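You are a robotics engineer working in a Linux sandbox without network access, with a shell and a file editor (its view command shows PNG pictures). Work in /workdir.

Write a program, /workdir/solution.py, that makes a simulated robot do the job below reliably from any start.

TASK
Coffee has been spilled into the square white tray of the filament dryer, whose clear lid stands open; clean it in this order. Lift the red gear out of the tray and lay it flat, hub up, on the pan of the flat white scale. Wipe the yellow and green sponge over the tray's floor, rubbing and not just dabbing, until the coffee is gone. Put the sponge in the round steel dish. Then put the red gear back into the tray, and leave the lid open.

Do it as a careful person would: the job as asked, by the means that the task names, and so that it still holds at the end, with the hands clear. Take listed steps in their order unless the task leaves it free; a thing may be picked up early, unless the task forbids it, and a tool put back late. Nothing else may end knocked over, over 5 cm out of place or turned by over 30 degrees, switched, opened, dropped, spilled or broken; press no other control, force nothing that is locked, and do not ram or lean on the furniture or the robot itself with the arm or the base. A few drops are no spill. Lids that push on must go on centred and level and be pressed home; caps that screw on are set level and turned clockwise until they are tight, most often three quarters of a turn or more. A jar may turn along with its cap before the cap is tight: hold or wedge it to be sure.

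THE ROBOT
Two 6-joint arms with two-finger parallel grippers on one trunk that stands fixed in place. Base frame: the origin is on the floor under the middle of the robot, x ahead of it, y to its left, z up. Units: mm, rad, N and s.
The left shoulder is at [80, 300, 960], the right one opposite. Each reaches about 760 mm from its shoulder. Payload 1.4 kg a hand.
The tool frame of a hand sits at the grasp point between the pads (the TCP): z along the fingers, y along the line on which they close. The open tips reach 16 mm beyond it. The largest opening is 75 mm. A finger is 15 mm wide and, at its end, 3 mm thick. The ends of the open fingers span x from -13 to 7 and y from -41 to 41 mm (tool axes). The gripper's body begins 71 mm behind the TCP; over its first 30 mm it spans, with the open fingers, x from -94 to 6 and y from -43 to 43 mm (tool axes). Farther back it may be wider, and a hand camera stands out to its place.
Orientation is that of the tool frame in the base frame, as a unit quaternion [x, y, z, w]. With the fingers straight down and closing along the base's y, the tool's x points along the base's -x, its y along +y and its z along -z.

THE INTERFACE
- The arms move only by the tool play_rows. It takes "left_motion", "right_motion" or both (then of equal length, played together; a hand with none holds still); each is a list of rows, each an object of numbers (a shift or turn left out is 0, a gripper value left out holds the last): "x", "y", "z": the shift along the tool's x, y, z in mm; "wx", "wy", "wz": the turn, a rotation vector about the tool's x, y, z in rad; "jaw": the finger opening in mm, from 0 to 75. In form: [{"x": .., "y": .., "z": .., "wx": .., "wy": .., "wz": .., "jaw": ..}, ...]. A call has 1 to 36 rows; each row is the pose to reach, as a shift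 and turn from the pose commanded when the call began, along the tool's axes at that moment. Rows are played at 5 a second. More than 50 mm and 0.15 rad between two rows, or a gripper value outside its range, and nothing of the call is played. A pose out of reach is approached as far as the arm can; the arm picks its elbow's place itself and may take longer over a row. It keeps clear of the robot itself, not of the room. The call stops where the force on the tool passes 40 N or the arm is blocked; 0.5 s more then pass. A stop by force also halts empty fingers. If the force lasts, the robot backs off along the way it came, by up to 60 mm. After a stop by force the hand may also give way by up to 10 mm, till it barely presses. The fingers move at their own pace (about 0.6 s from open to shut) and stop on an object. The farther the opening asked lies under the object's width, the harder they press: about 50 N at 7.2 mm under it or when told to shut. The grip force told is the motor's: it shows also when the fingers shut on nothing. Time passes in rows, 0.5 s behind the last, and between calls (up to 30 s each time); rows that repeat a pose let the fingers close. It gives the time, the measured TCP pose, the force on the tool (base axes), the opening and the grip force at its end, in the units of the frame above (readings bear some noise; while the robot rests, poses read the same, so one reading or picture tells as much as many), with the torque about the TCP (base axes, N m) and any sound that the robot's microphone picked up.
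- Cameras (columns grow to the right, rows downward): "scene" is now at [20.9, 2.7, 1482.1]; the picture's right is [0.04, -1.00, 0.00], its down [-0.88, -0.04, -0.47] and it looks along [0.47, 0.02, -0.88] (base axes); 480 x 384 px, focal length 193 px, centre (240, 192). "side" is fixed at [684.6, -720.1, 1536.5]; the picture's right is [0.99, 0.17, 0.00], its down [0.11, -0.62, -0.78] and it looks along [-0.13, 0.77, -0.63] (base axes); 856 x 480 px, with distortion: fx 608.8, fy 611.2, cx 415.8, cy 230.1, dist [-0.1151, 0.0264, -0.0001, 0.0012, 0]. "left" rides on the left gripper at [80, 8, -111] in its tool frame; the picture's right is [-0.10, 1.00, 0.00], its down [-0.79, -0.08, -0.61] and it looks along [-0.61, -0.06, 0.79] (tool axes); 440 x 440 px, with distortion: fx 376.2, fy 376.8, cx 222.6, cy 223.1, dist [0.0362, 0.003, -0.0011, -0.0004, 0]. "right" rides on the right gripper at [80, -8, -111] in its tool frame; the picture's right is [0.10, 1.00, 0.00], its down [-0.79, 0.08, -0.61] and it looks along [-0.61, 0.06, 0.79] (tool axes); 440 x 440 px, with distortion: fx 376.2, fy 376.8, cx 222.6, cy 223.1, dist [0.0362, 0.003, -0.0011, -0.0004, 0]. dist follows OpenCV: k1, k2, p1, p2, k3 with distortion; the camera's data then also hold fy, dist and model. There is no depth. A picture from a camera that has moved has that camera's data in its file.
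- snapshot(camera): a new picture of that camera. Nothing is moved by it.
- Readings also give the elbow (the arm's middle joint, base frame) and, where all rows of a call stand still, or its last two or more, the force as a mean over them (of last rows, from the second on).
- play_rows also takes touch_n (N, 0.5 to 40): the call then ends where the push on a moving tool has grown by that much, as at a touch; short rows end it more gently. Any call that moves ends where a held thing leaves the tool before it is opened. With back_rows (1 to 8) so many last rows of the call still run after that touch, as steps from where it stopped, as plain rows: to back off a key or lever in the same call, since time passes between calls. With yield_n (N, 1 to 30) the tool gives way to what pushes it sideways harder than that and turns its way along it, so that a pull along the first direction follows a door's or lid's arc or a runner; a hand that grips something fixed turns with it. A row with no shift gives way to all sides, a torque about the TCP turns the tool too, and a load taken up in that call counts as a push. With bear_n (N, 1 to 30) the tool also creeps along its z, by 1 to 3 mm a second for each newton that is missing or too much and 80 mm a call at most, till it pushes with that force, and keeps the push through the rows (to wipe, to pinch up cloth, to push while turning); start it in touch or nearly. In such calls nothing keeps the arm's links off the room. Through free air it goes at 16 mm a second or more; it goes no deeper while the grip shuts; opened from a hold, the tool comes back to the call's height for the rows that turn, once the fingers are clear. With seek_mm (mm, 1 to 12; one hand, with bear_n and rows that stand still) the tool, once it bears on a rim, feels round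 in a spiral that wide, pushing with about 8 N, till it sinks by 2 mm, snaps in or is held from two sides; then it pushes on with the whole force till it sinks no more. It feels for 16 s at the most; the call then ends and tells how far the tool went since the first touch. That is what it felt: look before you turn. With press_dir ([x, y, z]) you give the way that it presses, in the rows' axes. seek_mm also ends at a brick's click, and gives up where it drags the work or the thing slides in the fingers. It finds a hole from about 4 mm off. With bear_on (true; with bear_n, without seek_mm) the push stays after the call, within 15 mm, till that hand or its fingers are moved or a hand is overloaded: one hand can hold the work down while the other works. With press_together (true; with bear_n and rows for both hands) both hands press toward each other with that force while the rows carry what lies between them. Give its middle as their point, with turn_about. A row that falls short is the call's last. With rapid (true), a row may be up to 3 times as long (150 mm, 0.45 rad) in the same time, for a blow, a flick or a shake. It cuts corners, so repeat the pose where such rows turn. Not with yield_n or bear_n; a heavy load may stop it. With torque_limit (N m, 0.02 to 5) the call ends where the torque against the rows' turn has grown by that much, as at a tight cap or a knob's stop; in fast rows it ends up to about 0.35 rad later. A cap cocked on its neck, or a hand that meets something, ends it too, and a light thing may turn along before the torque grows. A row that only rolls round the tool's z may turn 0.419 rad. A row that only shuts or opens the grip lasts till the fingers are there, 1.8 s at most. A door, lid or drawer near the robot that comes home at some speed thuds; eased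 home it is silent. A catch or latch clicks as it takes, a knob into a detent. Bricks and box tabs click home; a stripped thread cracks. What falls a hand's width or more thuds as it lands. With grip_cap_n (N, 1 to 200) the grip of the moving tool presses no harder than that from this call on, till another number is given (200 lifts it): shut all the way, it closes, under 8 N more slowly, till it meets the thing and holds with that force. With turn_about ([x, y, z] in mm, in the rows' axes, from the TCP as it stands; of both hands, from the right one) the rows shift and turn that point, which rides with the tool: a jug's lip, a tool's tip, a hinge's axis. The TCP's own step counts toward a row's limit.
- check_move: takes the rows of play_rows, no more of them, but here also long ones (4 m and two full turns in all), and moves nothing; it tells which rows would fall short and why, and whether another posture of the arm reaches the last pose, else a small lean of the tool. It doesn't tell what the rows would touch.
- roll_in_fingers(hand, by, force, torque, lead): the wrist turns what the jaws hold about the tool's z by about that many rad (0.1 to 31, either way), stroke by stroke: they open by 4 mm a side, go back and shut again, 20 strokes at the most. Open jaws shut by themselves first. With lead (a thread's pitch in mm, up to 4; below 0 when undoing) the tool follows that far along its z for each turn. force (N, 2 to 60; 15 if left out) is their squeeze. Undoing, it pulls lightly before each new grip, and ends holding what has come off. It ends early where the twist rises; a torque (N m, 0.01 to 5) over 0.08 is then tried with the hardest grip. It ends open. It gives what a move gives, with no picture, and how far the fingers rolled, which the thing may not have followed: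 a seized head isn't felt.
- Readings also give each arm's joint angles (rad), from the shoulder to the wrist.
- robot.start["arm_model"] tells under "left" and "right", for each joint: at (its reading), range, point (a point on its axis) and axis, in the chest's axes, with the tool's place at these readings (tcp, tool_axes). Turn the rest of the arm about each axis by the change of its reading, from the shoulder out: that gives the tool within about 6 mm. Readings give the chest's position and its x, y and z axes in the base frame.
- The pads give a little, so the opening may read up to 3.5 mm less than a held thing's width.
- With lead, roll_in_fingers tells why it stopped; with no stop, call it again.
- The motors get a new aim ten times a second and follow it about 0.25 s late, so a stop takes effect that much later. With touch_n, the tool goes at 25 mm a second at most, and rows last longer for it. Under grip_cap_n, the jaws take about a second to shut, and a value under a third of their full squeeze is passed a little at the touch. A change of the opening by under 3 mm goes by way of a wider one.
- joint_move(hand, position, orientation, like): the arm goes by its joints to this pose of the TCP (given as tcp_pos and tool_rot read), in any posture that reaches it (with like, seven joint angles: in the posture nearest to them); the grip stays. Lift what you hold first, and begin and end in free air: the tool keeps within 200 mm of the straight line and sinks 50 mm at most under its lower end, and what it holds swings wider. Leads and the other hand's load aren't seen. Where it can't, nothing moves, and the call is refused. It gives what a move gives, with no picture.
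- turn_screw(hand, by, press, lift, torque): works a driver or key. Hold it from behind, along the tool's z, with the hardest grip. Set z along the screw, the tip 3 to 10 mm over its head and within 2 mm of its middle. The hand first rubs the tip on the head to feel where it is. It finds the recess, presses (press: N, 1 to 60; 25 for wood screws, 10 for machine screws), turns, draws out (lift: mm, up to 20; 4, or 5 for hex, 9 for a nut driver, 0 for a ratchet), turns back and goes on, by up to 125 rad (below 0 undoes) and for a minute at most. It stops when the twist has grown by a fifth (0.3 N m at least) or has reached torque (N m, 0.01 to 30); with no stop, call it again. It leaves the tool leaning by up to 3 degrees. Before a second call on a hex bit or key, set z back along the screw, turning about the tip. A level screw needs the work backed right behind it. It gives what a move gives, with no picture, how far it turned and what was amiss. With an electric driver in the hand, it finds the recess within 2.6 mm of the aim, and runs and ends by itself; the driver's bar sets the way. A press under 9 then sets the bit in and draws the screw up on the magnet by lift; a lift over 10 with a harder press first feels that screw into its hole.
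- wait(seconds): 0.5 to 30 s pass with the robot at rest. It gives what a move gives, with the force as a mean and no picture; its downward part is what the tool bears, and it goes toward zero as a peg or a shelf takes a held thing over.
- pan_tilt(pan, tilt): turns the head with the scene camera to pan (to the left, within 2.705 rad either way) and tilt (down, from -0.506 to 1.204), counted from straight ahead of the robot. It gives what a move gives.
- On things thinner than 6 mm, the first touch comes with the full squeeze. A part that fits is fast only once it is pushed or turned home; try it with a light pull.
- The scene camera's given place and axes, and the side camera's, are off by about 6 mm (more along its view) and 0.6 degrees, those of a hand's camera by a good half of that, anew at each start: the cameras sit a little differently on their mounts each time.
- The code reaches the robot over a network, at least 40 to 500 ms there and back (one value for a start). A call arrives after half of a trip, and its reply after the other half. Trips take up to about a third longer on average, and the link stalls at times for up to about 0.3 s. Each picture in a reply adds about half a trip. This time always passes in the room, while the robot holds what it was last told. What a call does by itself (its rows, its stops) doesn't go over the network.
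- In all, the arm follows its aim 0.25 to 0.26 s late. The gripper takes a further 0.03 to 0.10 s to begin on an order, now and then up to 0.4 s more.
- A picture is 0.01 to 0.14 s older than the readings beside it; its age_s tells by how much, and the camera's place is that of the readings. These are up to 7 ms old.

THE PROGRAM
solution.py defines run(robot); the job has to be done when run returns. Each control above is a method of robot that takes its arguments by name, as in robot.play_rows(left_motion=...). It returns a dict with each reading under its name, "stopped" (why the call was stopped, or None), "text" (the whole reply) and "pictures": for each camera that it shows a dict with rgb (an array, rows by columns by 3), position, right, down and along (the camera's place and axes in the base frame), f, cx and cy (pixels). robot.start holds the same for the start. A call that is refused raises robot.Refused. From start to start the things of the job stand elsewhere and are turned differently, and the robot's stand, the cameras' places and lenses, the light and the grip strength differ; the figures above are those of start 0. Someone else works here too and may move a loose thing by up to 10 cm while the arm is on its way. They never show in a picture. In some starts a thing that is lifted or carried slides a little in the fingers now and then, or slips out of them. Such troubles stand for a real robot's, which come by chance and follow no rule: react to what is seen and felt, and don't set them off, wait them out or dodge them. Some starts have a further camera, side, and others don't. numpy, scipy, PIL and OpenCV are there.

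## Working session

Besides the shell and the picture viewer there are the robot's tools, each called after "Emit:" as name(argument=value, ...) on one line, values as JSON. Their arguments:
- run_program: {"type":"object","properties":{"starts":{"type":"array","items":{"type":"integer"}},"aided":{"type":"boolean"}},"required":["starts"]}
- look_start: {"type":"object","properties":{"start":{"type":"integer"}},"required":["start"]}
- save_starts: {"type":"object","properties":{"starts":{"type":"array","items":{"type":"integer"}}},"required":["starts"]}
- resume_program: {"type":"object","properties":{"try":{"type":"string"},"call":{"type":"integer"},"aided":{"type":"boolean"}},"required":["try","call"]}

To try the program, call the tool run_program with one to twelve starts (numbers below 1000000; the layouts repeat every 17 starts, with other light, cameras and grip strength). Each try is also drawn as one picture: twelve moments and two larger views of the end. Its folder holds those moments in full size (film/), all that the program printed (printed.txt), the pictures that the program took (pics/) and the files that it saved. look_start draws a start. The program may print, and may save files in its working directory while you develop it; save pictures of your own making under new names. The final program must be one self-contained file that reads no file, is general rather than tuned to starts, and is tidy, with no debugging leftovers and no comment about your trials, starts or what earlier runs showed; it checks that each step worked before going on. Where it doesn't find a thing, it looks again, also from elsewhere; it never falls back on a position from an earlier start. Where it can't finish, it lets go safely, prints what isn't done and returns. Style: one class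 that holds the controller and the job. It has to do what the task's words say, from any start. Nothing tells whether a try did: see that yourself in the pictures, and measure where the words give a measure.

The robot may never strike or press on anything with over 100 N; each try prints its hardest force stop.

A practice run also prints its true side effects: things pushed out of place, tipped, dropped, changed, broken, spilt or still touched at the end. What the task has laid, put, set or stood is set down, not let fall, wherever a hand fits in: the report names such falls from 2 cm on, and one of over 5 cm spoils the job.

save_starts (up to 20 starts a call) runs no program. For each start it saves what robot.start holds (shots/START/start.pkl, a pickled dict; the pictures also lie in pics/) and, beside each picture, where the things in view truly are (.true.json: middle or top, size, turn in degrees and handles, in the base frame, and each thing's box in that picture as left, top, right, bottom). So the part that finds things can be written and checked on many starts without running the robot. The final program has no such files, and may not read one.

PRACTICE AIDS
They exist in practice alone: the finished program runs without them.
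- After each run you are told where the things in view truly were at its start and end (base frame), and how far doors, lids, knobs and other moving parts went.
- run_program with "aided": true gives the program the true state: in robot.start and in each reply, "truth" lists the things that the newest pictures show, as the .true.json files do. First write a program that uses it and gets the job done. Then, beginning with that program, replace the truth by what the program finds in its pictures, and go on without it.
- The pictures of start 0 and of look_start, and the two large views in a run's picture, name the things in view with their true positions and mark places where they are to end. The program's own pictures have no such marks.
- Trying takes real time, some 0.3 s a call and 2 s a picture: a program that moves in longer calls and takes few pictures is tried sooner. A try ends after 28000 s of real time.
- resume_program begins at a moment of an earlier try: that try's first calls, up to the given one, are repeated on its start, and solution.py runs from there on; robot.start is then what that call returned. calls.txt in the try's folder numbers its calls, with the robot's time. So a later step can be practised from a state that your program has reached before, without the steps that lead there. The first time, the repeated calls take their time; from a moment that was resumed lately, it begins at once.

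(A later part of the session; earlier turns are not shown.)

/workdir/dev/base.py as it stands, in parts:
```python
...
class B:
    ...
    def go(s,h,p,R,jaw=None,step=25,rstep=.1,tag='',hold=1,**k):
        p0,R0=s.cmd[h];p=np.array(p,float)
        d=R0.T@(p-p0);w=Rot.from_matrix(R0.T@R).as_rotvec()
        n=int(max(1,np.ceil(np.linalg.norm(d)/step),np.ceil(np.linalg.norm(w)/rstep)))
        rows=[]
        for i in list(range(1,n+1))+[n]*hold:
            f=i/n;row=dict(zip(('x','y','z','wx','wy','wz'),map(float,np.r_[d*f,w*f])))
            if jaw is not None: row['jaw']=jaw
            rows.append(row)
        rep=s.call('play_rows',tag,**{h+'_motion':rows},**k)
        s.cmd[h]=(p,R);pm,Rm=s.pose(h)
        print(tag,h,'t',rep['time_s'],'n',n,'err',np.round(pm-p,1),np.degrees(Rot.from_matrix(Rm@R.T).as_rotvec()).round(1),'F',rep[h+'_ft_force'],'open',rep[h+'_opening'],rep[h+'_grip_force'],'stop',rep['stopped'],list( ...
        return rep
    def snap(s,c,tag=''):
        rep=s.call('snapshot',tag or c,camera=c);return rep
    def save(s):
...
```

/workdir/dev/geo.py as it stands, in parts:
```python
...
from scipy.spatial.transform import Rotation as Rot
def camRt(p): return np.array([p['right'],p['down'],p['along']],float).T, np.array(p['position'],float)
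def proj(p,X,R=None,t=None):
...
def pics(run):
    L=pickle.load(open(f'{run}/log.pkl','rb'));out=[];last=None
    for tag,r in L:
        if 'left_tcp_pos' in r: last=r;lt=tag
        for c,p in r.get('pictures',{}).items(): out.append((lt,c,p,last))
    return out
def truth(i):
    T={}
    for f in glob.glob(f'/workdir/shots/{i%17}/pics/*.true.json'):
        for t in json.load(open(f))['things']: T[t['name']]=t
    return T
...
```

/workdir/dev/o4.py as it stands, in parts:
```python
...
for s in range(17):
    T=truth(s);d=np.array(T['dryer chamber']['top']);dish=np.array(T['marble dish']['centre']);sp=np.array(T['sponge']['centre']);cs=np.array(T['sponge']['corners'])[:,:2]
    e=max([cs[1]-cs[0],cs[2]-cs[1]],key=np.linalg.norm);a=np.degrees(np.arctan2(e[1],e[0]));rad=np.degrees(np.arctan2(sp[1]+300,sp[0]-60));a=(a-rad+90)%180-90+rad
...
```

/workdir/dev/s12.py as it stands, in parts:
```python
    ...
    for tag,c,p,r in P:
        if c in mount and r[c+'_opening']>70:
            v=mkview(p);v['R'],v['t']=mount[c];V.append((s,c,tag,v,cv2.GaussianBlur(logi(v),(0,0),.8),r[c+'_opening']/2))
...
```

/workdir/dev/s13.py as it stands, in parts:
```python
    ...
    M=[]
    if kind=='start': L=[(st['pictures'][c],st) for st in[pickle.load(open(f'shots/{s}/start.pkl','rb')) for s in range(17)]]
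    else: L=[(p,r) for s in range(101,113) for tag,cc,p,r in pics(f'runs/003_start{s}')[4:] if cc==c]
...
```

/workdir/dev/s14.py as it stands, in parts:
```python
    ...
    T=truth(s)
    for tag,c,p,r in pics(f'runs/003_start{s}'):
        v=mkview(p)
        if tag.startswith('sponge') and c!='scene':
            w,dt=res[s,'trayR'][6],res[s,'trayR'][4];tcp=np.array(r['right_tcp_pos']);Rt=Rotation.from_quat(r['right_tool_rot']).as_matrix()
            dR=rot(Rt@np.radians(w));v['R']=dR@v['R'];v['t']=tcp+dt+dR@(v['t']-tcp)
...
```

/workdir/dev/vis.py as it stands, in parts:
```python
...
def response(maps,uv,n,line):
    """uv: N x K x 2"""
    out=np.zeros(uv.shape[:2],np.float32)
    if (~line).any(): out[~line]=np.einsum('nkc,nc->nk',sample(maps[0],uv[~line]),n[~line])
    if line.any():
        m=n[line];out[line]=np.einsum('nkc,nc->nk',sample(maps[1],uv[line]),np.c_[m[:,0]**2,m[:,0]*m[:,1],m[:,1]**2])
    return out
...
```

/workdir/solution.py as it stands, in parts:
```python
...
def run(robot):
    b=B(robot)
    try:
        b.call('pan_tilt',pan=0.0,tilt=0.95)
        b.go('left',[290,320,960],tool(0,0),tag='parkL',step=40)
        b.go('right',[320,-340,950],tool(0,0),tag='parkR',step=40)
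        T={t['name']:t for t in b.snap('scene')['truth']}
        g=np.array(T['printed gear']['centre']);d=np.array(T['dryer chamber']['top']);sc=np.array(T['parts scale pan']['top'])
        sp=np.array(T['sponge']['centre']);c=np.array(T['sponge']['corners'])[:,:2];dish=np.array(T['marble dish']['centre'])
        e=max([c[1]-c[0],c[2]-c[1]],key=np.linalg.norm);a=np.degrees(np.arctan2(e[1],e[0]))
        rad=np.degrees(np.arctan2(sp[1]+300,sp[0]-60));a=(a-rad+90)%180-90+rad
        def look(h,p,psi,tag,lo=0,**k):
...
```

```bash
mkdir -p /workdir/src; cd /workdir; cat > src/main.py <<'E'
"""Clean spilt coffee out of the filament dryer's tray with two arms.

The left hand moves the gear, the right hand works the sponge. The head camera
lays out the bench; each hand then measures its own pose error on the tray and
steers by its own camera. Units: mm, N, and degrees for headings and tilts.
"""
from types import SimpleNamespace

import cv2
import numpy as np
from scipy.spatial.transform import Rotation

UP = np.array([0.0, 0.0, 1.0])

# Heights over the room's floor.
BENCH = 760.0
TRAY_FLOOR, TRAY_RIM = BENCH + 49.0, BENCH + 85.3
PAN = BENCH + 18.0
DISH_FLOOR, DISH_RIM = BENCH + 12.0, BENCH + 42.0

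# Sizes of the things.
TRAY_INNER, TRAY_OUTER, SLOT_PITCH = 90.5, 94.2, 10.55
GEAR_RADIUS, GEAR_DISC, HUB_RADIUS, HUB_TOP = 29.4, 10.0, 8.0, 18.0
SPONGE_LENGTH, SPONGE_WIDTH, SPONGE_HEIGHT = 95.0, 63.3, 32.0

# The robot.
SHOULDER = {"left": np.array([60.0, 300.0, 0.0]), "right": np.array([60.0, -300.0, 0.0])}
PARK = {"left": np.array([290.0, 320.0, 960.0]), "right": np.array([320.0, -340.0, 950.0])}
HEAD_POSES = ((0.0, 0.95), (-0.25, 0.85), (0.25, 1.05))
OPEN = 75.0

STEP, LINE, END = 0, 1, 2


def turn(vector):
    return Rotation.from_rotvec(vector).as_matrix()


def turn_of(matrix):
    return Rotation.from_matrix(matrix).as_rotvec()


def yawed(angle):
    return turn(np.radians(angle) * UP)


def ahead(angle):
    return yawed(angle)[:, 0]


def bearing(vector):
    return np.degrees(np.arctan2(vector[1], vector[0]))


def at_height(point, z):
    return np.array([point[0], point[1], z], float)


def apart(a, b):
    return np.linalg.norm(np.asarray(a)[..., :2] - np.asarray(b)[..., :2], axis=-1)


def arc(radius, z, angles):
    a = np.radians(angles)
    return np.c_[radius * np.cos(a), radius * np.sin(a), np.full(len(a), z)]


def ring(radius, z, count=72):
    return arc(radius, z, np.arange(count) * 360 / count)


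def grid(half, step):
    line = np.arange(-half, half + step / 2, step)
    return np.stack(np.meshgrid(line, line), -1).reshape(-1, 2)


def patch(centre, half, step):
    return np.pad(grid(half, step) + centre[:2], ((0, 0), (0, 1)))


def posture(heading, tilt, bank=0.0):
    """Tool axes with the fingers down, leant out by tilt toward heading."""
    lean = Rotation.from_euler("ZXY", [heading, bank, -tilt], degrees=True)
    return lean.as_matrix() @ np.diag([-1.0, 1.0, -1.0])


class TrayCleaner:
    """The controller of both arms and the job."""

    def __init__(self, robot):
        self.robot = robot
        self.state = robot.start
        self.offset = {hand: np.zeros(3) for hand in PARK}
        self.twist = {hand: np.eye(3) for hand in PARK}
        self.mount = {hand: np.zeros(3) for hand in PARK}
        self.head = None
        self.tray = self.tray_yaw = self.pan = self.dish = None

    # ---------------------------------------------------------------- motion

    def call(self, name, **arguments):
        reply = getattr(self.robot, name)(**arguments)
        if "left_tcp_pos" in reply:
            self.state = reply
        return reply

    def reading(self, hand):
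        return (np.array(self.state[hand + "_tcp_pos"], float),
                Rotation.from_quat(self.state[hand + "_tool_rot"]).as_matrix())

    def pose(self, hand):
        """Where the tool is: the reading plus the error measured on the tray."""
        place, axes = self.reading(hand)
        return place + self.offset[hand], axes @ self.twist[hand]

    def reaches(self, hand, place, axes, spare=8.0):
        """Whether the arm's links and wrist limits allow this pose."""
        axes = axes @ self.twist[hand].T
        fingers = axes[:, 2]
        wrist = (place - self.offset[hand] - 166.4 * fingers - 43.7 * axes[:, 0]
                 - SHOULDER[hand] - np.array(self.state["chest position"]))
        out = ahead(bearing(wrist))
        side = np.cross(UP, out)
        link = fingers - (fingers @ side) * side
        link /= np.linalg.norm(link)
        joint = wrist - 74.0 * link - 20.0 * out
        span, upper, fore = np.linalg.norm(joint), 264.0, 252.2
        if not 130 < span < upper + fore - spare:
            return False
        forearm = (np.arctan2(joint[2], joint @ out)
                   - np.arccos((fore ** 2 + span ** 2 - upper ** 2) / (2 * fore * span)))
        pitch = np.degrees(forearm - np.arctan2(link[2], link @ out))
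        return -70 < pitch < 98 and abs(fingers @ side) < 0.99

    def least_tilt(self, hand, places, heading, start=0, spare=8.0):
        """The most upright lean from start on with which all places are reached."""
        for tilt in range(int(start), 76):
            if all(self.reaches(hand, p, posture(heading, tilt), spare) for p in places):
                return tilt
        return None

    def play(self, hand, path, jaw=None, step=35.0, rest=1, **options):
        """One call along a list of (place, axes), counted from where the tool is."""
        origin, start = self.pose(hand)
        frame = self.reading(hand)[1]
        rows, last = [], np.zeros(6)
        for place, axes in path:
            goal = np.r_[(place - origin) @ frame, turn_of(axes @ start.T) @ frame]
            change = goal - last
            count = max(np.linalg.norm(change[:3]) / step, np.linalg.norm(change[3:]) / 0.13, 1)
            rows += list(np.linspace(last, goal, int(np.ceil(count)) + 1)[1:])
            last = goal
        rows = [dict(zip(("x", "y", "z", "wx", "wy", "wz"), map(float, row)))
                for row in rows + [last] * rest]
        if jaw is not None:
            rows[0]["jaw"] = float(jaw)
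        return self.call("play_rows", **{hand + "_motion": rows}, **options)

    def move(self, hand, place, axes, within=6.0, tries=4, **options):
        """Go to a pose, and make up for what the soft joints lag behind."""
        for _ in range(tries):
            if self.play(hand, [(place, axes)], **options)["stopped"]:
                return False
            if np.linalg.norm(self.pose(hand)[0] - place) < within:
                break
        return True

    def grip(self, hand, jaw, **options):
        rows = [{"jaw": float(jaw)}] * 3
        self.call("play_rows", **{hand + "_motion": rows}, **options)
        return self.state[hand + "_opening"]

    def rise(self, hand, height, **options):
        place, axes = self.pose(hand)
        if place[2] < height - 4:
            self.move(hand, at_height(place, height), axes, **options)

    def park(self, hand):
        if np.linalg.norm(self.reading(hand)[0] - PARK[hand]) > 20:
            self.rise(hand, TRAY_RIM + 60)
            self.move(hand, PARK[hand] + self.offset[hand], posture(0, 0), within=20, step=45)

    # --------------------------------------------------------------- cameras

    def look(self, camera):
        picture = self.call("snapshot", camera=camera)["pictures"][camera]
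        axes = turn(turn_of(np.array([picture[k] for k in ("right", "down", "along")]).T))
        place = np.array(picture["position"], float)
        if camera in PARK:
            tcp, tool = self.reading(camera)
            error = tool @ self.twist[camera] @ tool.T
            place = tcp + self.offset[camera] + error @ (place + axes @ self.mount[camera] - tcp)
            axes = error @ axes
        rgb = np.asarray(picture["rgb"], np.float32)
        hsv = cv2.cvtColor(cv2.GaussianBlur(rgb, (0, 0), 0.6) / 255, cv2.COLOR_RGB2HSV)
        log = np.log(rgb + 10)
        return SimpleNamespace(
            camera=camera, place=place, axes=axes,
            focal=np.array([picture["f"], picture.get("fy", picture["f"])], float),
            centre=np.array([picture["cx"], picture["cy"]], float) - 0.5,
            dist=np.array(picture.get("dist", np.zeros(5)), float),
            hue=hsv[..., 0], saturation=hsv[..., 1], value=hsv[..., 2],
            light=log[..., :2].mean(2), warmth=log[..., 0] - log[..., 2])

    def overview(self, number=0):
        """A picture from the head, in one of its poses."""
        if self.head != number:
            self.call("pan_tilt", pan=HEAD_POSES[number][0], tilt=HEAD_POSES[number][1])
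            self.call("wait", seconds=0.5)
            self.head = number
        return self.look("scene")

    @staticmethod
    def project(view, points):
        local = (points - view.place) @ view.axes
        depth = np.maximum(local[..., 2], 1.0)
        x, y = local[..., 0] / depth, local[..., 1] / depth
        k1, k2, p1, p2 = view.dist[:4]
        r2 = np.minimum(x * x + y * y, 2.0)
        gain = 1 + k1 * r2 + k2 * r2 * r2
        bent = np.stack([x * gain + 2 * p1 * x * y + p2 * (r2 + 2 * x * x),
                         y * gain + p1 * (r2 + 2 * y * y) + 2 * p2 * x * y], -1)
        return bent * view.focal + view.centre

    @staticmethod
    def sights(view, pixels):
        """Lines of sight in the camera's axes, at unit depth."""
        bent = (np.array(pixels, float).reshape(-1, 1, 2) - view.centre) / view.focal
        flat = cv2.undistortPoints(bent, np.eye(3), view.dist)[:, 0]
        return np.c_[flat, np.ones(len(flat))]

    def on_level(self, view, pixels, z):
        rays = self.sights(view, pixels) @ view.axes.T
        return view.place + rays * ((z - view.place[2]) / np.minimum(rays[:, 2:], -0.01))

    @staticmethod
    def sample(image, pixels):
        flat = np.asarray(pixels, np.float32).reshape(-1, 2)
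        table = np.pad(flat, ((0, -len(flat) % 1024), (0, 0))).reshape(-1, 1024, 2)
        values = cv2.remap(image, table, None, cv2.INTER_LINEAR, borderMode=cv2.BORDER_REPLICATE)
        return values.reshape(-1, *image.shape[2:])[:len(flat)].reshape(
            *np.shape(pixels)[:-1], *image.shape[2:])

    @staticmethod
    def coloured(view, low, high, saturation):
        return (((view.hue - low) % 360 < high - low) & (view.saturation > saturation)
                & (view.value > 0.08))

    def red(self, view):
        return self.coloured(view, -25, 14, 0.45)

    def green(self, view):
        return self.coloured(view, 80, 160, 0.24)

    def brown(self, view):
        return self.coloured(view, 16, 44, 0.4)

    @staticmethod
    def blobs(mask, least):
        count, labels, stats, _ = cv2.connectedComponentsWithStats(mask.astype(np.uint8))
        return [labels == k for k in range(1, count) if stats[k, cv2.CC_STAT_AREA] >= least]

    @staticmethod
    def unhidden(view):
        """1 where a hand camera's picture isn't taken up by the dark gripper."""
        dark = (view.value < 0.45 * np.percentile(view.value, 92)) & (view.saturation < 0.35)
        dark = cv2.morphologyEx(dark.astype(np.uint8), cv2.MORPH_OPEN, np.ones((7, 7), np.uint8))
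        dark[[0, -1]] = dark[:, [0, -1]] = 1
        return 1 - cv2.dilate(dark, np.ones((7, 7), np.uint8)).astype(np.float32)

    # ---------------------------------------------- the bench, from the head

    def contrast(self, view, image, pairs, centres, yaw, level, seen=None):
        """For each centre, how well the pairs' first points outshine their second."""
        pixels = self.project(view, (pairs @ yawed(yaw).T)[:, None] + centres[:, None])
        bright, dark = self.sample(image, pixels)
        weight = np.ones(bright.shape) if seen is None else self.sample(seen, pixels).min(0)
        return ((weight * np.tanh((bright - dark) / level)).sum(1)
                / np.maximum(weight.sum(1), 0.7 * weight.shape[1]))

    def match_box(self, view, half, top, centres, yaws):
        """Centre, yaw and score of a white box's outline against the bluish bench."""
        def pairs(yaw, gap):
            sides = []
            for k in range(4):
                edge = np.c_[np.full(8, half[k % 2]), np.linspace(-0.85, 0.85, 8) * half[1 - k % 2]]
                far = ahead(yaw + 90 * k) @ (centres.mean(0) - view.place) > 0
                edge = np.c_[edge, np.full(8, top if far else BENCH)] @ yawed(90 * k).T
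                sides.append([edge - gap * ahead(90 * k), edge + gap * ahead(90 * k)])
            return np.concatenate(sides, 1)

        stages = ((cv2.GaussianBlur(view.warmth, (0, 0), 1.2), 11, 0.04), (view.warmth, 4, 0.08))
        for image, gap, level in stages:
            scores = np.array([self.contrast(view, image, pairs(yaw, gap), centres, yaw, level)
                               for yaw in yaws])
            row, column = np.unravel_index(scores.argmax(), scores.shape)
            centre, yaw = centres[column], yaws[row]
            centres, yaws = patch(centre, 16, 2), yaw + np.arange(-8, 8.5, 1.0)
        return centre, yaw, scores.max()

    def spots(self, view, mask, z, area):
        """Coloured patches of about this area within reach: (middle, outline) of each."""
        found = []
        for blob in self.blobs(mask, 8):
            points = self.on_level(view, np.argwhere(blob)[:, ::-1], z)
            middle = points.mean(0)
            sight = middle - view.place
            pixel = (sight @ view.axes[:, 2]) ** 3 / view.focal.prod() / abs(sight[2])
            in_reach = min(apart(middle, base) for base in SHOULDER.values()) < 760
            if 0.45 < len(points) * pixel / area < 1.9 and in_reach and middle[0] > 150:
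                found.append((middle, points))
        return found

    def spot_gears(self, view, level):
        area = np.pi * GEAR_RADIUS ** 2
        return [at_height(middle, level)
                for middle, points in self.spots(view, self.red(view), level + 7, area)
                if apart(points, middle).max() < 1.7 * GEAR_RADIUS]

    def spot_sponges(self, view, level):
        found = []
        area = SPONGE_LENGTH * SPONGE_WIDTH
        for middle, points in self.spots(view, self.green(view), level + SPONGE_HEIGHT - 1, area):
            _, (a, b), angle = cv2.minAreaRect(points[:, :2].astype(np.float32))
            if max(a, b) < 1.4 * SPONGE_LENGTH:
                found.append((at_height(middle, level), angle + (0 if a > b else 90)))
        return found

    def spot_tray(self, view):
        """The tray around the gear, with its y axis toward the bluish lid."""
        fits = [self.match_box(view, (95, 95), TRAY_RIM, patch(gear, 90, 10), np.arange(0, 90, 10))
                for gear in self.spot_gears(view, TRAY_FLOOR)]
        centre, yaw, score = max(fits, key=lambda fit: fit[2], default=(None, 0, 0))
        if score < 0.45:
            return None
        lid = np.array([[x, 98 + 0.27 * z, TRAY_RIM + z] for x in (-60, 0, 60) for z in (50, 140)])

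        def warmth(angle):
            return np.median(self.sample(view.warmth, self.project(view, lid @ yawed(angle).T + centre)))

        return at_height(centre, TRAY_FLOOR), min(yaw + np.arange(-180, 180, 90), key=warmth)

    def beside_tray(self, half, step):
        centres = patch(self.tray, half, step)
        return centres[(np.abs(self.in_tray(centres))[:, :2].max(1) > 155) & (centres[:, 0] > 200)]

    def spot_pan(self, view):
        """The middle of the scale's pan, which lies away from its display."""
        centre, yaw, score = self.match_box(view, (85, 110), PAN, self.beside_tray(380, 12),
                                            np.arange(0, 180, 12))
        if score < 0.38:
            return None
        strip = np.array([[x, y, PAN] for x in range(-64, 65, 4) for y in range(-96, -67, 4)])

        def print_on(angle):
            return self.sample(view.light, self.project(view, strip @ yawed(angle).T + centre)).std()

        return at_height(centre + 18 * ahead(max(yaw, yaw + 180, key=print_on) + 90), PAN)

    def spot_dish(self, view):
        """The dish: an even grey floor inside a dark wall with a bright far rim."""
        def pairs(gap):
            floor, side, far = (np.r_[a:b:10, -a:-b:-10] for a, b in ((25, 176), (45, 116), (5, 26)))
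            return np.array([np.vstack([arc(58 - s * gap, DISH_FLOOR, floor),
                                        arc(72 + s * gap, DISH_RIM, side),
                                        arc(58 + s * 10, DISH_RIM, far)]) for s in (1, -1)])

        seen = np.ones_like(view.light)
        dryer = np.vstack([arc(139, z, self.tray_yaw + np.arange(45, 360, 90)) for z in (BENCH, TRAY_RIM)])
        corners = self.project(view, dryer + at_height(self.tray, 0)).round().astype(np.int32)
        cv2.fillConvexPoly(seen, cv2.convexHull(corners), 0)
        image = view.light - 1.5 * view.warmth
        centres = self.beside_tray(420, 6)
        centres = centres[apart(centres, SHOULDER["right"]) < 850]
        soft = cv2.GaussianBlur(image, (0, 0), 0.8)
        scores = np.max([self.contrast(view, soft, pairs(8), centres, yaw, 0.15, seen)
                         for yaw in (-25, -10)], 0)
        inside = np.vstack([ring(radius, DISH_FLOOR, 12) for radius in (12, 28, 44)])
        floor = self.sample(view.light, self.project(view, inside + centres[:, None]))
        around = ring(160, BENCH, 40) + at_height(self.tray, 0)
        bench = np.median(self.sample(view.light, self.project(view, around)))
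        grey = np.median(floor, 1)
        scores -= 3 * np.maximum(np.abs(floor - grey[:, None]).mean(1) - 0.065, 0)
        scores -= 1.5 * np.maximum(np.abs(grey - bench + 0.28) - 0.14, 0)
        if scores.max() < 0.38:
            return None
        best = centres[scores.argmax()]
        centres = patch(best, 12, 1.5)
        fine = self.contrast(view, image, pairs(5), centres, bearing(best - view.place), 0.3, seen)
        return at_height(centres[fine.argmax()] + 3.5 * ahead(bearing(best - view.place)), DISH_FLOOR)

    def find(self, name, spot):
        """Look from each pose of the head till spot finds the thing."""
        for number in range(len(HEAD_POSES)):
            found = spot(self.overview(number))
            if found is not None:
                return found
        raise RuntimeError(f"the {name} is not to be seen")

    def in_tray(self, points):
        return (points - self.tray) @ yawed(self.tray_yaw)

    def from_tray(self, x, y, z=0.0):
        return self.tray + yawed(self.tray_yaw) @ [x, y, z]

    # ------------------------------------------ measuring with a hand camera

    def calibrate_mount(self, hand, view):
        """Find how the camera sits on the hand, from where the open fingertips show."""
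        tcp, tool = self.pose(hand)
        outline = np.vstack([np.linspace([6.5, 2.25, 15], [6.5, 6.3, -8], 10),
                             np.linspace([-4.9, 0, 14], [-23, 0, -8], 10), [[6.5, 1.7, 13.7]] * 4])
        outline[:, 1] += self.state[hand + "_opening"] / 2
        outward = np.repeat([[0, 1, 0], [0, -1, 0], [1, 0, 1]], [10, 10, 4], 0)
        image = cv2.GaussianBlur(view.light, (0, 0), 0.8)
        rows, shifts = [], []
        for mirror in ([1, 1, 1], [1, -1, 1]):
            points = outline * mirror @ tool.T + tcp
            pixels = self.project(view, points)
            normal = self.project(view, points + outward * mirror @ tool.T) - pixels
            normal *= 2 / np.linalg.norm(normal, axis=1, keepdims=True)
            shift = np.zeros(2)
            for trial in (grid(26, 1), grid(1, 0.25)):
                moved = pixels + (shift + trial)[:, None]
                step = self.sample(image, moved + normal) - self.sample(image, moved - normal)
                score = np.tanh(step / 1.2).mean(1)
                shift = shift + trial[score.argmax()]
            if score.max() < 0.25:
                return False
            rows.append((self.project(view, points[-1] - view.axes.T) - pixels[-1]).T)
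            shifts.append(shift)
        change = np.linalg.lstsq(np.vstack(rows), np.concatenate(shifts), rcond=None)[0]
        if np.linalg.norm(self.mount[hand] + change) > 13:
            return False
        self.mount[hand] += change
        view.place = view.place + view.axes @ change
        return True

    @staticmethod
    def tray_edges(eye):
        """The tray's edges that an eye sees: rows of point, direction and kind."""
        def line(a, b, spacing, kind):
            length = np.linalg.norm(np.subtract(b, a))
            points = np.linspace(a, b, int(length / spacing))
            return np.c_[points, np.tile(np.r_[np.subtract(b, a) / length, kind], (len(points), 1))]

        rim = TRAY_RIM - TRAY_FLOOR
        rows = []
        for x in (np.arange(14) - 6.5) * SLOT_PITCH:
            rows += [line([x, -59, 0], [x, 59, 0], 13, LINE),
                     [[x, 70 * end, 0, 0, end, 0, END] for end in (-1, 1, -1, 1)]]
        floor = np.vstack(rows)
        over = floor[:, :3] + (eye - floor[:, :3]) * rim / eye[2]
        rows = [floor[np.abs(over[:, :2]).max(1) < TRAY_INNER - 2]]
        for side in map(yawed, (0, 90, 180, 270)):
            rows.append(line(side @ [TRAY_INNER, 79, rim], side @ [TRAY_INNER, -79, rim], 5.8, STEP))
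            if eye @ side[:, 0] < TRAY_OUTER:
                rows.append(line(side @ [TRAY_OUTER, -79, rim], side @ [TRAY_OUTER, 79, rim], 5.8, STEP))
        return np.vstack(rows)

    def place_edges(self, view, axes, origin):
        """The tray's edges for this pose: points, pixels, normals, and which are lines."""
        edges = self.tray_edges((view.place - origin) @ axes)
        points = edges[:, :3] @ axes.T + origin
        pixels = self.project(view, points)
        along = self.project(view, points + edges[:, 3:6] @ axes.T) - pixels
        along /= np.linalg.norm(along, axis=1, keepdims=True) + 1e-9
        normals = np.where(edges[:, 6:] == END, along, along[:, ::-1] * [1, -1])
        return points, pixels, normals, edges[:, 6] == LINE

    @staticmethod
    def edge_maps(view, free, sigma):
        soft = cv2.GaussianBlur(view.light, (0, 0), sigma)
        gy, gx = np.gradient(soft)
        curve = [cv2.Sobel(soft, -1, 2, 0, ksize=1), 2 * np.gradient(gx, axis=0),
                 cv2.Sobel(soft, -1, 0, 2, ksize=1)]
        return np.dstack([gx, gy]) * sigma * free[..., None], np.dstack(curve) * sigma ** 2 * free[..., None]

    def edge_strength(self, maps, pixels, normals, lines):
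        nx, ny = normals.T
        step = np.einsum("nkc,nc->nk", self.sample(maps[0], pixels), normals)
        ridge = np.einsum("nkc,nc->nk", self.sample(maps[1], pixels), np.c_[nx * nx, nx * ny, ny * ny])
        return np.where(lines[:, None], ridge, step) / 0.02

    def snap_tray(self, view, maps, free, axes, origin, spans):
        """Draw a pose of the tray onto the picture's edges: (merit, share hit, axes, origin)."""
        level, pivot = yawed(self.tray_yaw), self.pose(view.camera)[0]
        spread = np.repeat([0.05, 12.0], 3)
        for span in spans:
            placed = self.place_edges(view, axes, origin)
            shown = self.sample(free, placed[1]) > 0.9
            if shown.sum() < 60:
                return -1e3, 0.0, axes, origin
            points, pixels, normals, lines = (part[shown] for part in placed)
            steps = np.linspace(-span, span, min(4 * span, 30) + 1)
            strength = self.edge_strength(maps, pixels[:, None] + steps[:, None] * normals[:, None],
                                          normals, lines)
            before, middle, after = strength[:, :-2], strength[:, 1:-1], strength[:, 2:]
            peaks = ((middle >= before) & (middle > after)) * np.tanh(middle / 3)
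            best = (peaks * np.exp(-(steps[1:-1] / span) ** 2)).argmax(1)
            peak, a, b, c = (m[np.arange(len(best)), best] for m in (peaks, before, middle, after))
            weight = (peak > 0.11) * np.tanh(b / 1.5)
            miss = steps[best + 1] + (steps[1] - steps[0]) / 2 * np.clip(
                (a - c) / np.minimum(a - 2 * b + c, -1e-9), -1, 1)
            slope = ((self.project(view, points + 0.1 * np.eye(3)[:, None]) - pixels) * normals).sum(2).T * 10
            about = origin + axes @ level.T @ (pivot - self.tray)
            jacobian = np.c_[np.cross(points - about, slope), slope]
            pull = np.r_[turn_of(level @ axes.T), pivot - about]
            change = np.zeros(6)
            for _ in range(4):
                left = (miss - jacobian @ change) / max(1, span / 2)
                trust = weight / (1 + left ** 2) ** 2 / max(1, span / 4) ** 2
                change = np.linalg.solve(jacobian.T * trust @ jacobian + np.diag(spread ** -2),
                                         jacobian.T @ (trust * miss) + pull / spread ** 2)
            axes = turn(change[:3]) @ axes
            origin = about + change[3:] + turn(change[:3]) @ (origin - about)
        hit = weight * np.exp(-((miss - jacobian @ change) / 1.2) ** 2)
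        return (hit - 0.3).sum() - 0.5 * np.sum((pull / spread) ** 2), hit.mean(), axes, origin

    def fit_tray(self, view):
        """The pose in which a hand camera sees the tray: (share of edges hit, axes, origin)."""
        free = self.unhidden(view)
        coarse, fine = self.edge_maps(view, free, 2.2), self.edge_maps(view, free, 1.3)
        shifts, sight = grid(84, 3), self.tray - view.place
        starts = [(yawed(self.tray_yaw), self.tray)]
        for roll, farther in grid(0.06, 0.06):
            axes = turn(roll * sight / np.linalg.norm(sight)) @ yawed(self.tray_yaw)
            origin = self.tray + farther * sight
            _, pixels, normals, lines = (part[::2] for part in self.place_edges(view, axes, origin))
            strength = np.tanh(self.edge_strength(coarse, pixels[:, None] + shifts, normals, lines) / 2)
            score = np.maximum(strength[~lines], 0).sum(0) + 0.5 * np.abs(strength[lines]).sum(0)
            table = score.reshape(int(np.sqrt(len(score))), -1).astype(np.float32)
            peaks = np.flatnonzero(table >= cv2.dilate(table, np.ones((3, 3), np.uint8)))
            for shift in shifts[peaks[np.argsort(-score[peaks])[:4]]]:
                depth = (origin - view.place) @ view.axes[:, 2]
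                starts.append((axes, origin + view.axes[:, :2] @ (shift * depth / view.focal)))
        fits = []
        for _ in range(3):
            fits += [self.snap_tray(view, fine, free, *start, (16, 16, 12, 8, 5, 3, 2)) for start in starts]
            axes, origin = max(fits, key=lambda fit: fit[0])[2:]
            starts = [(axes, origin + SLOT_PITCH * axes @ ahead(a)) for a in (0, 90, 180, 270)]
        return self.snap_tray(view, fine, free, axes, origin, (3, 2, 2))[1:]

    def register(self, hand, heading, aim):
        """Measure on the tray by how much the hand's readings are off."""
        for back, height in ((80, 135), (105, 150), (60, 120), (90, 170)):
            place = at_height(aim - back * ahead(heading), TRAY_FLOOR + height)
            tilt = self.least_tilt(hand, [place], heading, 5)
            if tilt is None:
                continue
            self.move(hand, place, posture(heading, tilt), within=12, jaw=OPEN, step=45, rest=2)
            view = self.look(hand)
            if not self.calibrate_mount(hand, view):
                continue
            share, axes, origin = self.fit_tray(view)
            if share > 0.58:
                tcp, tool = self.pose(hand)
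                error = yawed(self.tray_yaw) @ axes.T
                self.offset[hand] += self.tray + error @ (tcp - origin) - tcp
                self.twist[hand] = self.reading(hand)[1].T @ error @ tool
                return
        raise RuntimeError(f"the {hand} hand's camera does not make out the tray")

    def fit_outline(self, view, blob, shape, axes, origin, spread):
        """Fit a convex shape to a blob's outline: (axes, origin, share of the outline met)."""
        contours = cv2.findContours(blob.astype(np.uint8), cv2.RETR_EXTERNAL, cv2.CHAIN_APPROX_NONE)[0]
        contour = max(contours, key=len)[:, 0]
        ways = ring(view.focal[0], 0)[:, :2].T
        extent = self.sights(view, contour)[:, :2] @ ways
        column, row = contour[extent.argmax(0)].T
        shown = self.unhidden(view)[row, column] > 0.5
        extent, ways = extent.max(0)[shown] + 0.4, ways[:, shown]
        spread, change = np.array(spread, float), np.zeros(6)

        def miss(x):
            local = (shape @ (turn(x[:3]) @ axes).T + origin + x[3:] - view.place) @ view.axes
            return (local[:, :2] / local[:, 2:] @ ways).max(0) - extent

        for soft in (40, 30, 20, 12, 8, 5, 3, 2, 1.5, 1.2, 1.2):
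            now = miss(change)
            jacobian = np.stack([(miss(change + e) - now) / e.sum()
                                 for e in np.diag(np.repeat([1e-4, 0.02], 3))], 1)
            trust = 1 / (1 + (now / np.where(now > 0, soft, 3 * soft)) ** 2) ** 2
            change -= np.linalg.solve(jacobian.T * trust @ jacobian + np.diag(spread ** -2),
                                      jacobian.T @ (trust * now) + change / spread ** 2)
        return turn(change[:3]) @ axes, origin + change[3:], (np.abs(miss(change)) < 2).sum() / 72

    def measure(self, view, mask, shape, axes, origin, spread):
        """The pose of the thing that is expected about here, or None if it doesn't show."""
        middle = origin + axes @ shape.mean(0)
        expected = cv2.contourArea(cv2.convexHull(
            self.project(view, shape @ axes.T + origin).astype(np.float32)))
        blobs = self.blobs(mask, max(0.12 * min(expected, 2e4), 150))
        if not blobs:
            return None
        blob = max(blobs, key=np.sum)
        seen = self.on_level(view, np.argwhere(blob)[:, ::-1].mean(0), middle[2])[0]
        starts = [origin] + ([origin + seen - middle] if apart(seen, middle) < 160 else [])
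        fits = [self.fit_outline(view, blob, shape, axes, start, spread) for start in starts]
        axes, origin, share = max(fits, key=lambda fit: fit[2])
        return (axes, origin) if share > 0.25 else None

    def measure_gear(self, view, origin, lean=0.01, height=4.0):
        shape = np.vstack([ring(GEAR_RADIUS, 0), ring(GEAR_RADIUS, GEAR_DISC), ring(HUB_RADIUS, HUB_TOP, 24)])
        return self.measure(view, self.red(view), shape, np.eye(3), origin,
                            [lean, lean, 0.01, 30, 30, height])

    def measure_sponge(self, view, origin, yaw):
        shape = np.vstack([ring(8, z, 24) + [i * (SPONGE_LENGTH / 2 - 8), j * (SPONGE_WIDTH / 2 - 8), 0]
                           for i in (-1, 1) for j in (-1, 1) for z in (SPONGE_HEIGHT - 2.7, SPONGE_HEIGHT)])
        return self.measure(view, self.green(view), shape, yawed(yaw), origin,
                            [0.012, 0.012, 0.4, 30, 30, 3])
E
cat > dev/test_scene.py <<'E'
import sys,time,pickle;sys.path[:0]=['dev','src']
from geo import pics,truth
from main import *
np.set_printoptions(precision=1,suppress=True,linewidth=200)
class Fake:
    def __init__(s,st): s.start=st
    def snapshot(s,camera): return dict(pictures={camera:s.p})
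for s in list(range(101,113))+list(range(17)):
    T=truth(s)
    if s>100:
        P=pics(f'runs/003_start{s}');p,r=[(p,r) for tag,c,p,r in P if c=='scene' and tag=='parkR'][0]
    else: r=pickle.load(open(f'shots/{s}/start.pkl','rb'));p=r['pictures']['scene']
    f=Fake(r);f.p=p;c=TrayCleaner(f);t0=time.time();v=c.look('scene');tr=c.spot_tray(v)
    if tr is None: print(s,'no tray');continue
    c.tray,c.tray_yaw=tr;e=c.tray-T['dryer chamber']['top']
    rel=lambda a,b:None if a is None else (a-b-e)[:2].round()
    sp=c.spot_sponges(v,BENCH);cs=np.array(T['sponge']['corners'])[:,:2];ee=max([cs[1]-cs[0],cs[2]-cs[1]],key=np.linalg.norm)
    o=f"{s} {e[:2]} {c.tray_yaw} pan {rel(c.spot_pan(v),T['parts scale pan']['top'])} dish {rel(c.spot_dish(v),T['marble dish']['centre'])} gear {[rel(g,T['printed gear']['centre']) for g in c.spot_gears(v,TRAY_FLOOR)]} sp {[(rel(a,T['sponge']['centre']),round((b-bearing(ee)+90)%180-90)) for a,b in sp]} {time.time()-t0:.1f}s".replace('array','')
    if s>100:
        for tag,cam,p,r in P:
            if tag in('trayL','trayR'):
                c.state=r;f.p=p;t0=time.time();v=c.look(cam);ok=c.calibrate_mount(cam,v);sh,A,O=c.fit_tray(v);tcp,tool=c.pose(cam);err=yawed(c.tray_yaw)@A.T
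                o+=f'\n      {cam} {ok} {c.mount[cam]} {sh:.2f} {c.tray+err@(tcp-O)-tcp-e} {np.degrees(turn_of(tool.T@err@tool))} {time.time()-t0:.1f}s'
    print(o)
E
python dev/test_scene.py
```

```text
101 [ 16.7 -10.8] -45.0 pan [-2. -1.] dish [ 0. -5.] gear [([-8., -2.])] sp [(([-6., -4.]), 2)] 2.7s
      left True [ 4.6 -1.   3.9] 0.71 [ -3.7   6.3 -11. ] [ 1.8  3.8 -2.1] 3.8s
      right True [ 2.8  1.2 -2.8] 0.66 [2.1 1.1 1.5] [ 0.8 -0.2 -3.8] 3.6s
102 [ 6.5 -0.7] -45.0 pan [2. 2.] dish [-3. -4.] gear [([-4., -1.])] sp [(([-7.,  0.]), 0)] 2.0s
      left True [ 1.8  0.3 -1.3] 0.75 [-3.2 -0.3 -1.9] [-1.3  1.3 -1.6] 4.0s
      right True [1.9 5.3 1.5] 0.68 [ 1.9  3.5 -0. ] [ 0.7 -0.9 -1.3] 4.0s
103 [  4.9 -10.5] -44.0 pan [-3. -1.] dish [ 1. -5.] gear [([-6., -2.])] sp [(([-6., -2.]), 0)] 1.9s
      left True [ 1.   0.1 -2.1] 0.75 [-3.1 -0.6 -2.1] [-0.9  1.2 -0.9] 3.8s
      right True [-0.4  0.6 -3.6] 0.73 [ 0.5  3.4 -0.9] [ 0.6 -1.6 -0.9] 3.7s
104 [-4.8 -6.1] -45.0 pan [4. 2.] dish [-2.  2.] gear [([-4., -1.])] sp [(([-4.,  4.]), 0)] 1.7s
      left True [-4.1 -0.9 -1.4] 0.74 [ 0.4  1.6 -0.9] [-0.1  1.8  1.7] 3.7s
      right True [ 1.9  0.9 -1.1] 0.75 [ 1.2  6.8 -0.1] [ 1.5 -1.5 -3.1] 3.6s
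105 [5.1 9. ] -46.0 pan [-2. -0.] dish [ 0. -4.] gear [([-6., -1.])] sp [(([-8., -3.]), 1)] 1.9s
      left True [-3.   1.4  0.9] 0.75 [-1.3  3.1 -4. ] [0.7 1.7 0.7] 3.8s
      right True [-1.2 -1.4 -0.7] 0.69 [ 0.5 -7.1 -8.1] [-0.2  4.3  3.3] 3.7s
106 [ 7.  -4.5] -47.0 pan [-0.  4.] dish [-2. -4.] gear [([-4.,  1.])] sp [(([-12.,   1.]), -4)] 1.7s
      left True [-0.9  2.2  3.7] 0.79 [-1.6  4.7 -4.2] [ 0.1  1.8 -2.2] 3.4s
      right True [-1.7 -0.2  3.6] 0.68 [-1.   2.3 -2.4] [1.5 1.5 2.8] 3.5s
107 [-5.   4.7] -44.0 pan [-2. -3.] dish [-2. -4.] gear [([-8., -2.])] sp [(([-5., -2.]), 3)] 1.8s
      left True [ 2.  -0.   1.5] 0.73 [-4.6 -0.2 -4.9] [-0.7  2.3 -3.5] 3.5s
      right True [-0.5 -1.  -2.8] 0.67 [ 3.8 -5.8 -3.1] [-2.   1.7 -0.7] 3.5s
108 [-12.4  -7.5] -45.0 pan [5. 4.] dish [-1. -4.] gear [([-6., -1.])] sp [(([-11.,   2.]), -1)] 1.8s
      left True [0.6 1.  1.9] 0.80 [-3.7 -0.9  2.6] [ 0.5 -3.1  0.6] 3.6s
      right False [0. 0. 0.] 0.70 [ 1.9 -6.8 -5.9] [ 0.7  2.  -0.6] 3.6s
109 [5.7 3.1] -45.0 pan [-6. -0.] dish [ 5. -4.] gear [([-6.,  0.])] sp [(([-9., -2.]), 1)] 1.9s
      left True [ 1.1 -1.9 -2.6] 0.74 [ 0.7 -3.1 -1.9] [-1.8  0.9  5.3] 3.8s
      right True [-2.9  5.2  1.8] 0.72 [ 2.2  2.  -1.6] [ 1.1 -0.1 -1.5] 3.5s
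110 [10.3  1.9] -45.0 pan [-1.  2.] dish [-3. -2.] gear [([-4., -2.])] sp [(([-7., -1.]), 0)] 1.9s
      left True [-0.3 -4.9 -1.5] 0.76 [-1.8 -4.8 -0.8] [-2.5 -1.9 -0.8] 3.7s
      right True [-0.2 -3.7 -2.2] 0.68 [ 1.7 -3.8 -5.3] [ 1.2  2.6 -1. ] 3.6s
111 [ 4.7 -7.4] -46.0 pan [2. 1.] dish [ 4. -4.] gear [([-4.,  0.])] sp [(([-5.,  0.]), -1)] 2.0s
      left True [-0.9  1.8 -1.3] 0.73 [-1.  -1.2  1.7] [ 0.5 -2.2  3.1] 3.8s
      right True [0.  0.5 2.2] 0.67 [-2.8 -5.4 -9.1] [1.9 5.1 3.7] 3.8s
112 [-5.4  3.2] -45.0 pan [-1. -2.] dish [ 1. -3.] gear [([-6., -4.])] sp [(([-7., -1.]), -1)] 1.8s
      left True [ 1.1 -0.1  4.3] 0.77 [-2.6 -0.4 -1.4] [-0.1  0.  -2.1] 3.8s
      right True [ 1.9 -2.7 -0.4] 0.68 [ 2.5 -4.8 -4.6] [ 2.3  3.6 -1.5] 3.8s
0 [-5.8 -6.4] -44.0 pan [ 2. -4.] dish [ 2. -1.] gear [([-4., -1.])] sp [(([-2.,  0.]), 0)] 1.9s
1 [1.  4.5] -45.0 pan [-5. -1.] dish [ 1. -6.] gear [([-6., -2.])] sp [(([-9., -5.]), 1)] 1.6s
2 [0.  6.1] -45.0 pan [-0. -0.] dish [-0. -2.] gear [([-4., -3.])] sp [(([-6., -4.]), 0)] 1.8s
3 [22.9 -5.5] -45.0 pan [-28. -22.] dish [-1. -1.] gear [([-6., -1.])] sp [(([-6., -3.]), -1)] 1.7s
4 [ 7.6 -9.9] -45.0 pan [-24. -21.] dish [ 2. -4.] gear [([-4., -1.])] sp [(([-6.,  2.]), -3)] 1.6s
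5 [ 9.9 -1.2] -45.0 pan [2. 1.] dish [-2. -2.] gear [([-6., -2.])] sp [(([-10.,   2.]), 1)] 1.8s
6 [ 7.6 -3.7] -45.0 pan [-1. -0.] dish [-3. -3.] gear [([-8., -1.]), ([-345.,  314.])] sp [(([-12.,   2.]), 0)] 1.7s
7 [-9.2  8.6] -45.0 pan [ 2. -2.] dish [ 0. -1.] gear [([-6., -2.]), ([-339.,  313.])] sp [(([-6.,  4.]), 3)] 2.0s
8 no tray
9 [3.6 5.5] -45.0 pan [-0. -1.] dish [-1. -1.] gear [([-6., -2.]), ([-352.,  316.])] sp [(([-8., -0.]), -1)] 2.2s
10 [13.9 10.1] -46.0 pan [ 1. -8.] dish [ 7. -9.] gear [([-2., -6.])] sp [(([-5., -7.]), 1)] 1.7s
11 [9.2 5.8] -45.0 pan [-29. -26.] dish [-1. -0.] gear [([-4., -2.]), ([-338.,  311.])] sp [(([-4., -5.]), 1)] 1.6s
12 [-0.8 24.7] -44.0 pan [ 2. -6.] dish [-2. -5.] gear [([-2., -5.])] sp [(([-5., -4.]), 0)] 1.7s
13 [8.7 5.8] -44.0 pan [-5.  1.] dish [10. -4.] gear [([-6.,  0.])] sp [(([-7., -4.]), 0)] 1.6s
14 [-4.9 15.5] -45.0 pan [-1. -5.] dish [-3. -2.] gear [([-6., -4.])] sp [(([-5., -3.]), 2)] 1.8s
15 [ 2.  -7.2] -45.0 pan [ 2. -0.] dish [ 8. -5.] gear [([-4., -1.])] sp [(([-5., -1.]), 1)] 1.7s
16 [11.9 13.2] -45.0 pan [-2. -3.] dish [ 3. -4.] gear [([-6., -2.]), ([-352.,  313.])] sp [(([-6., -4.]), -1)] 1.9s
```

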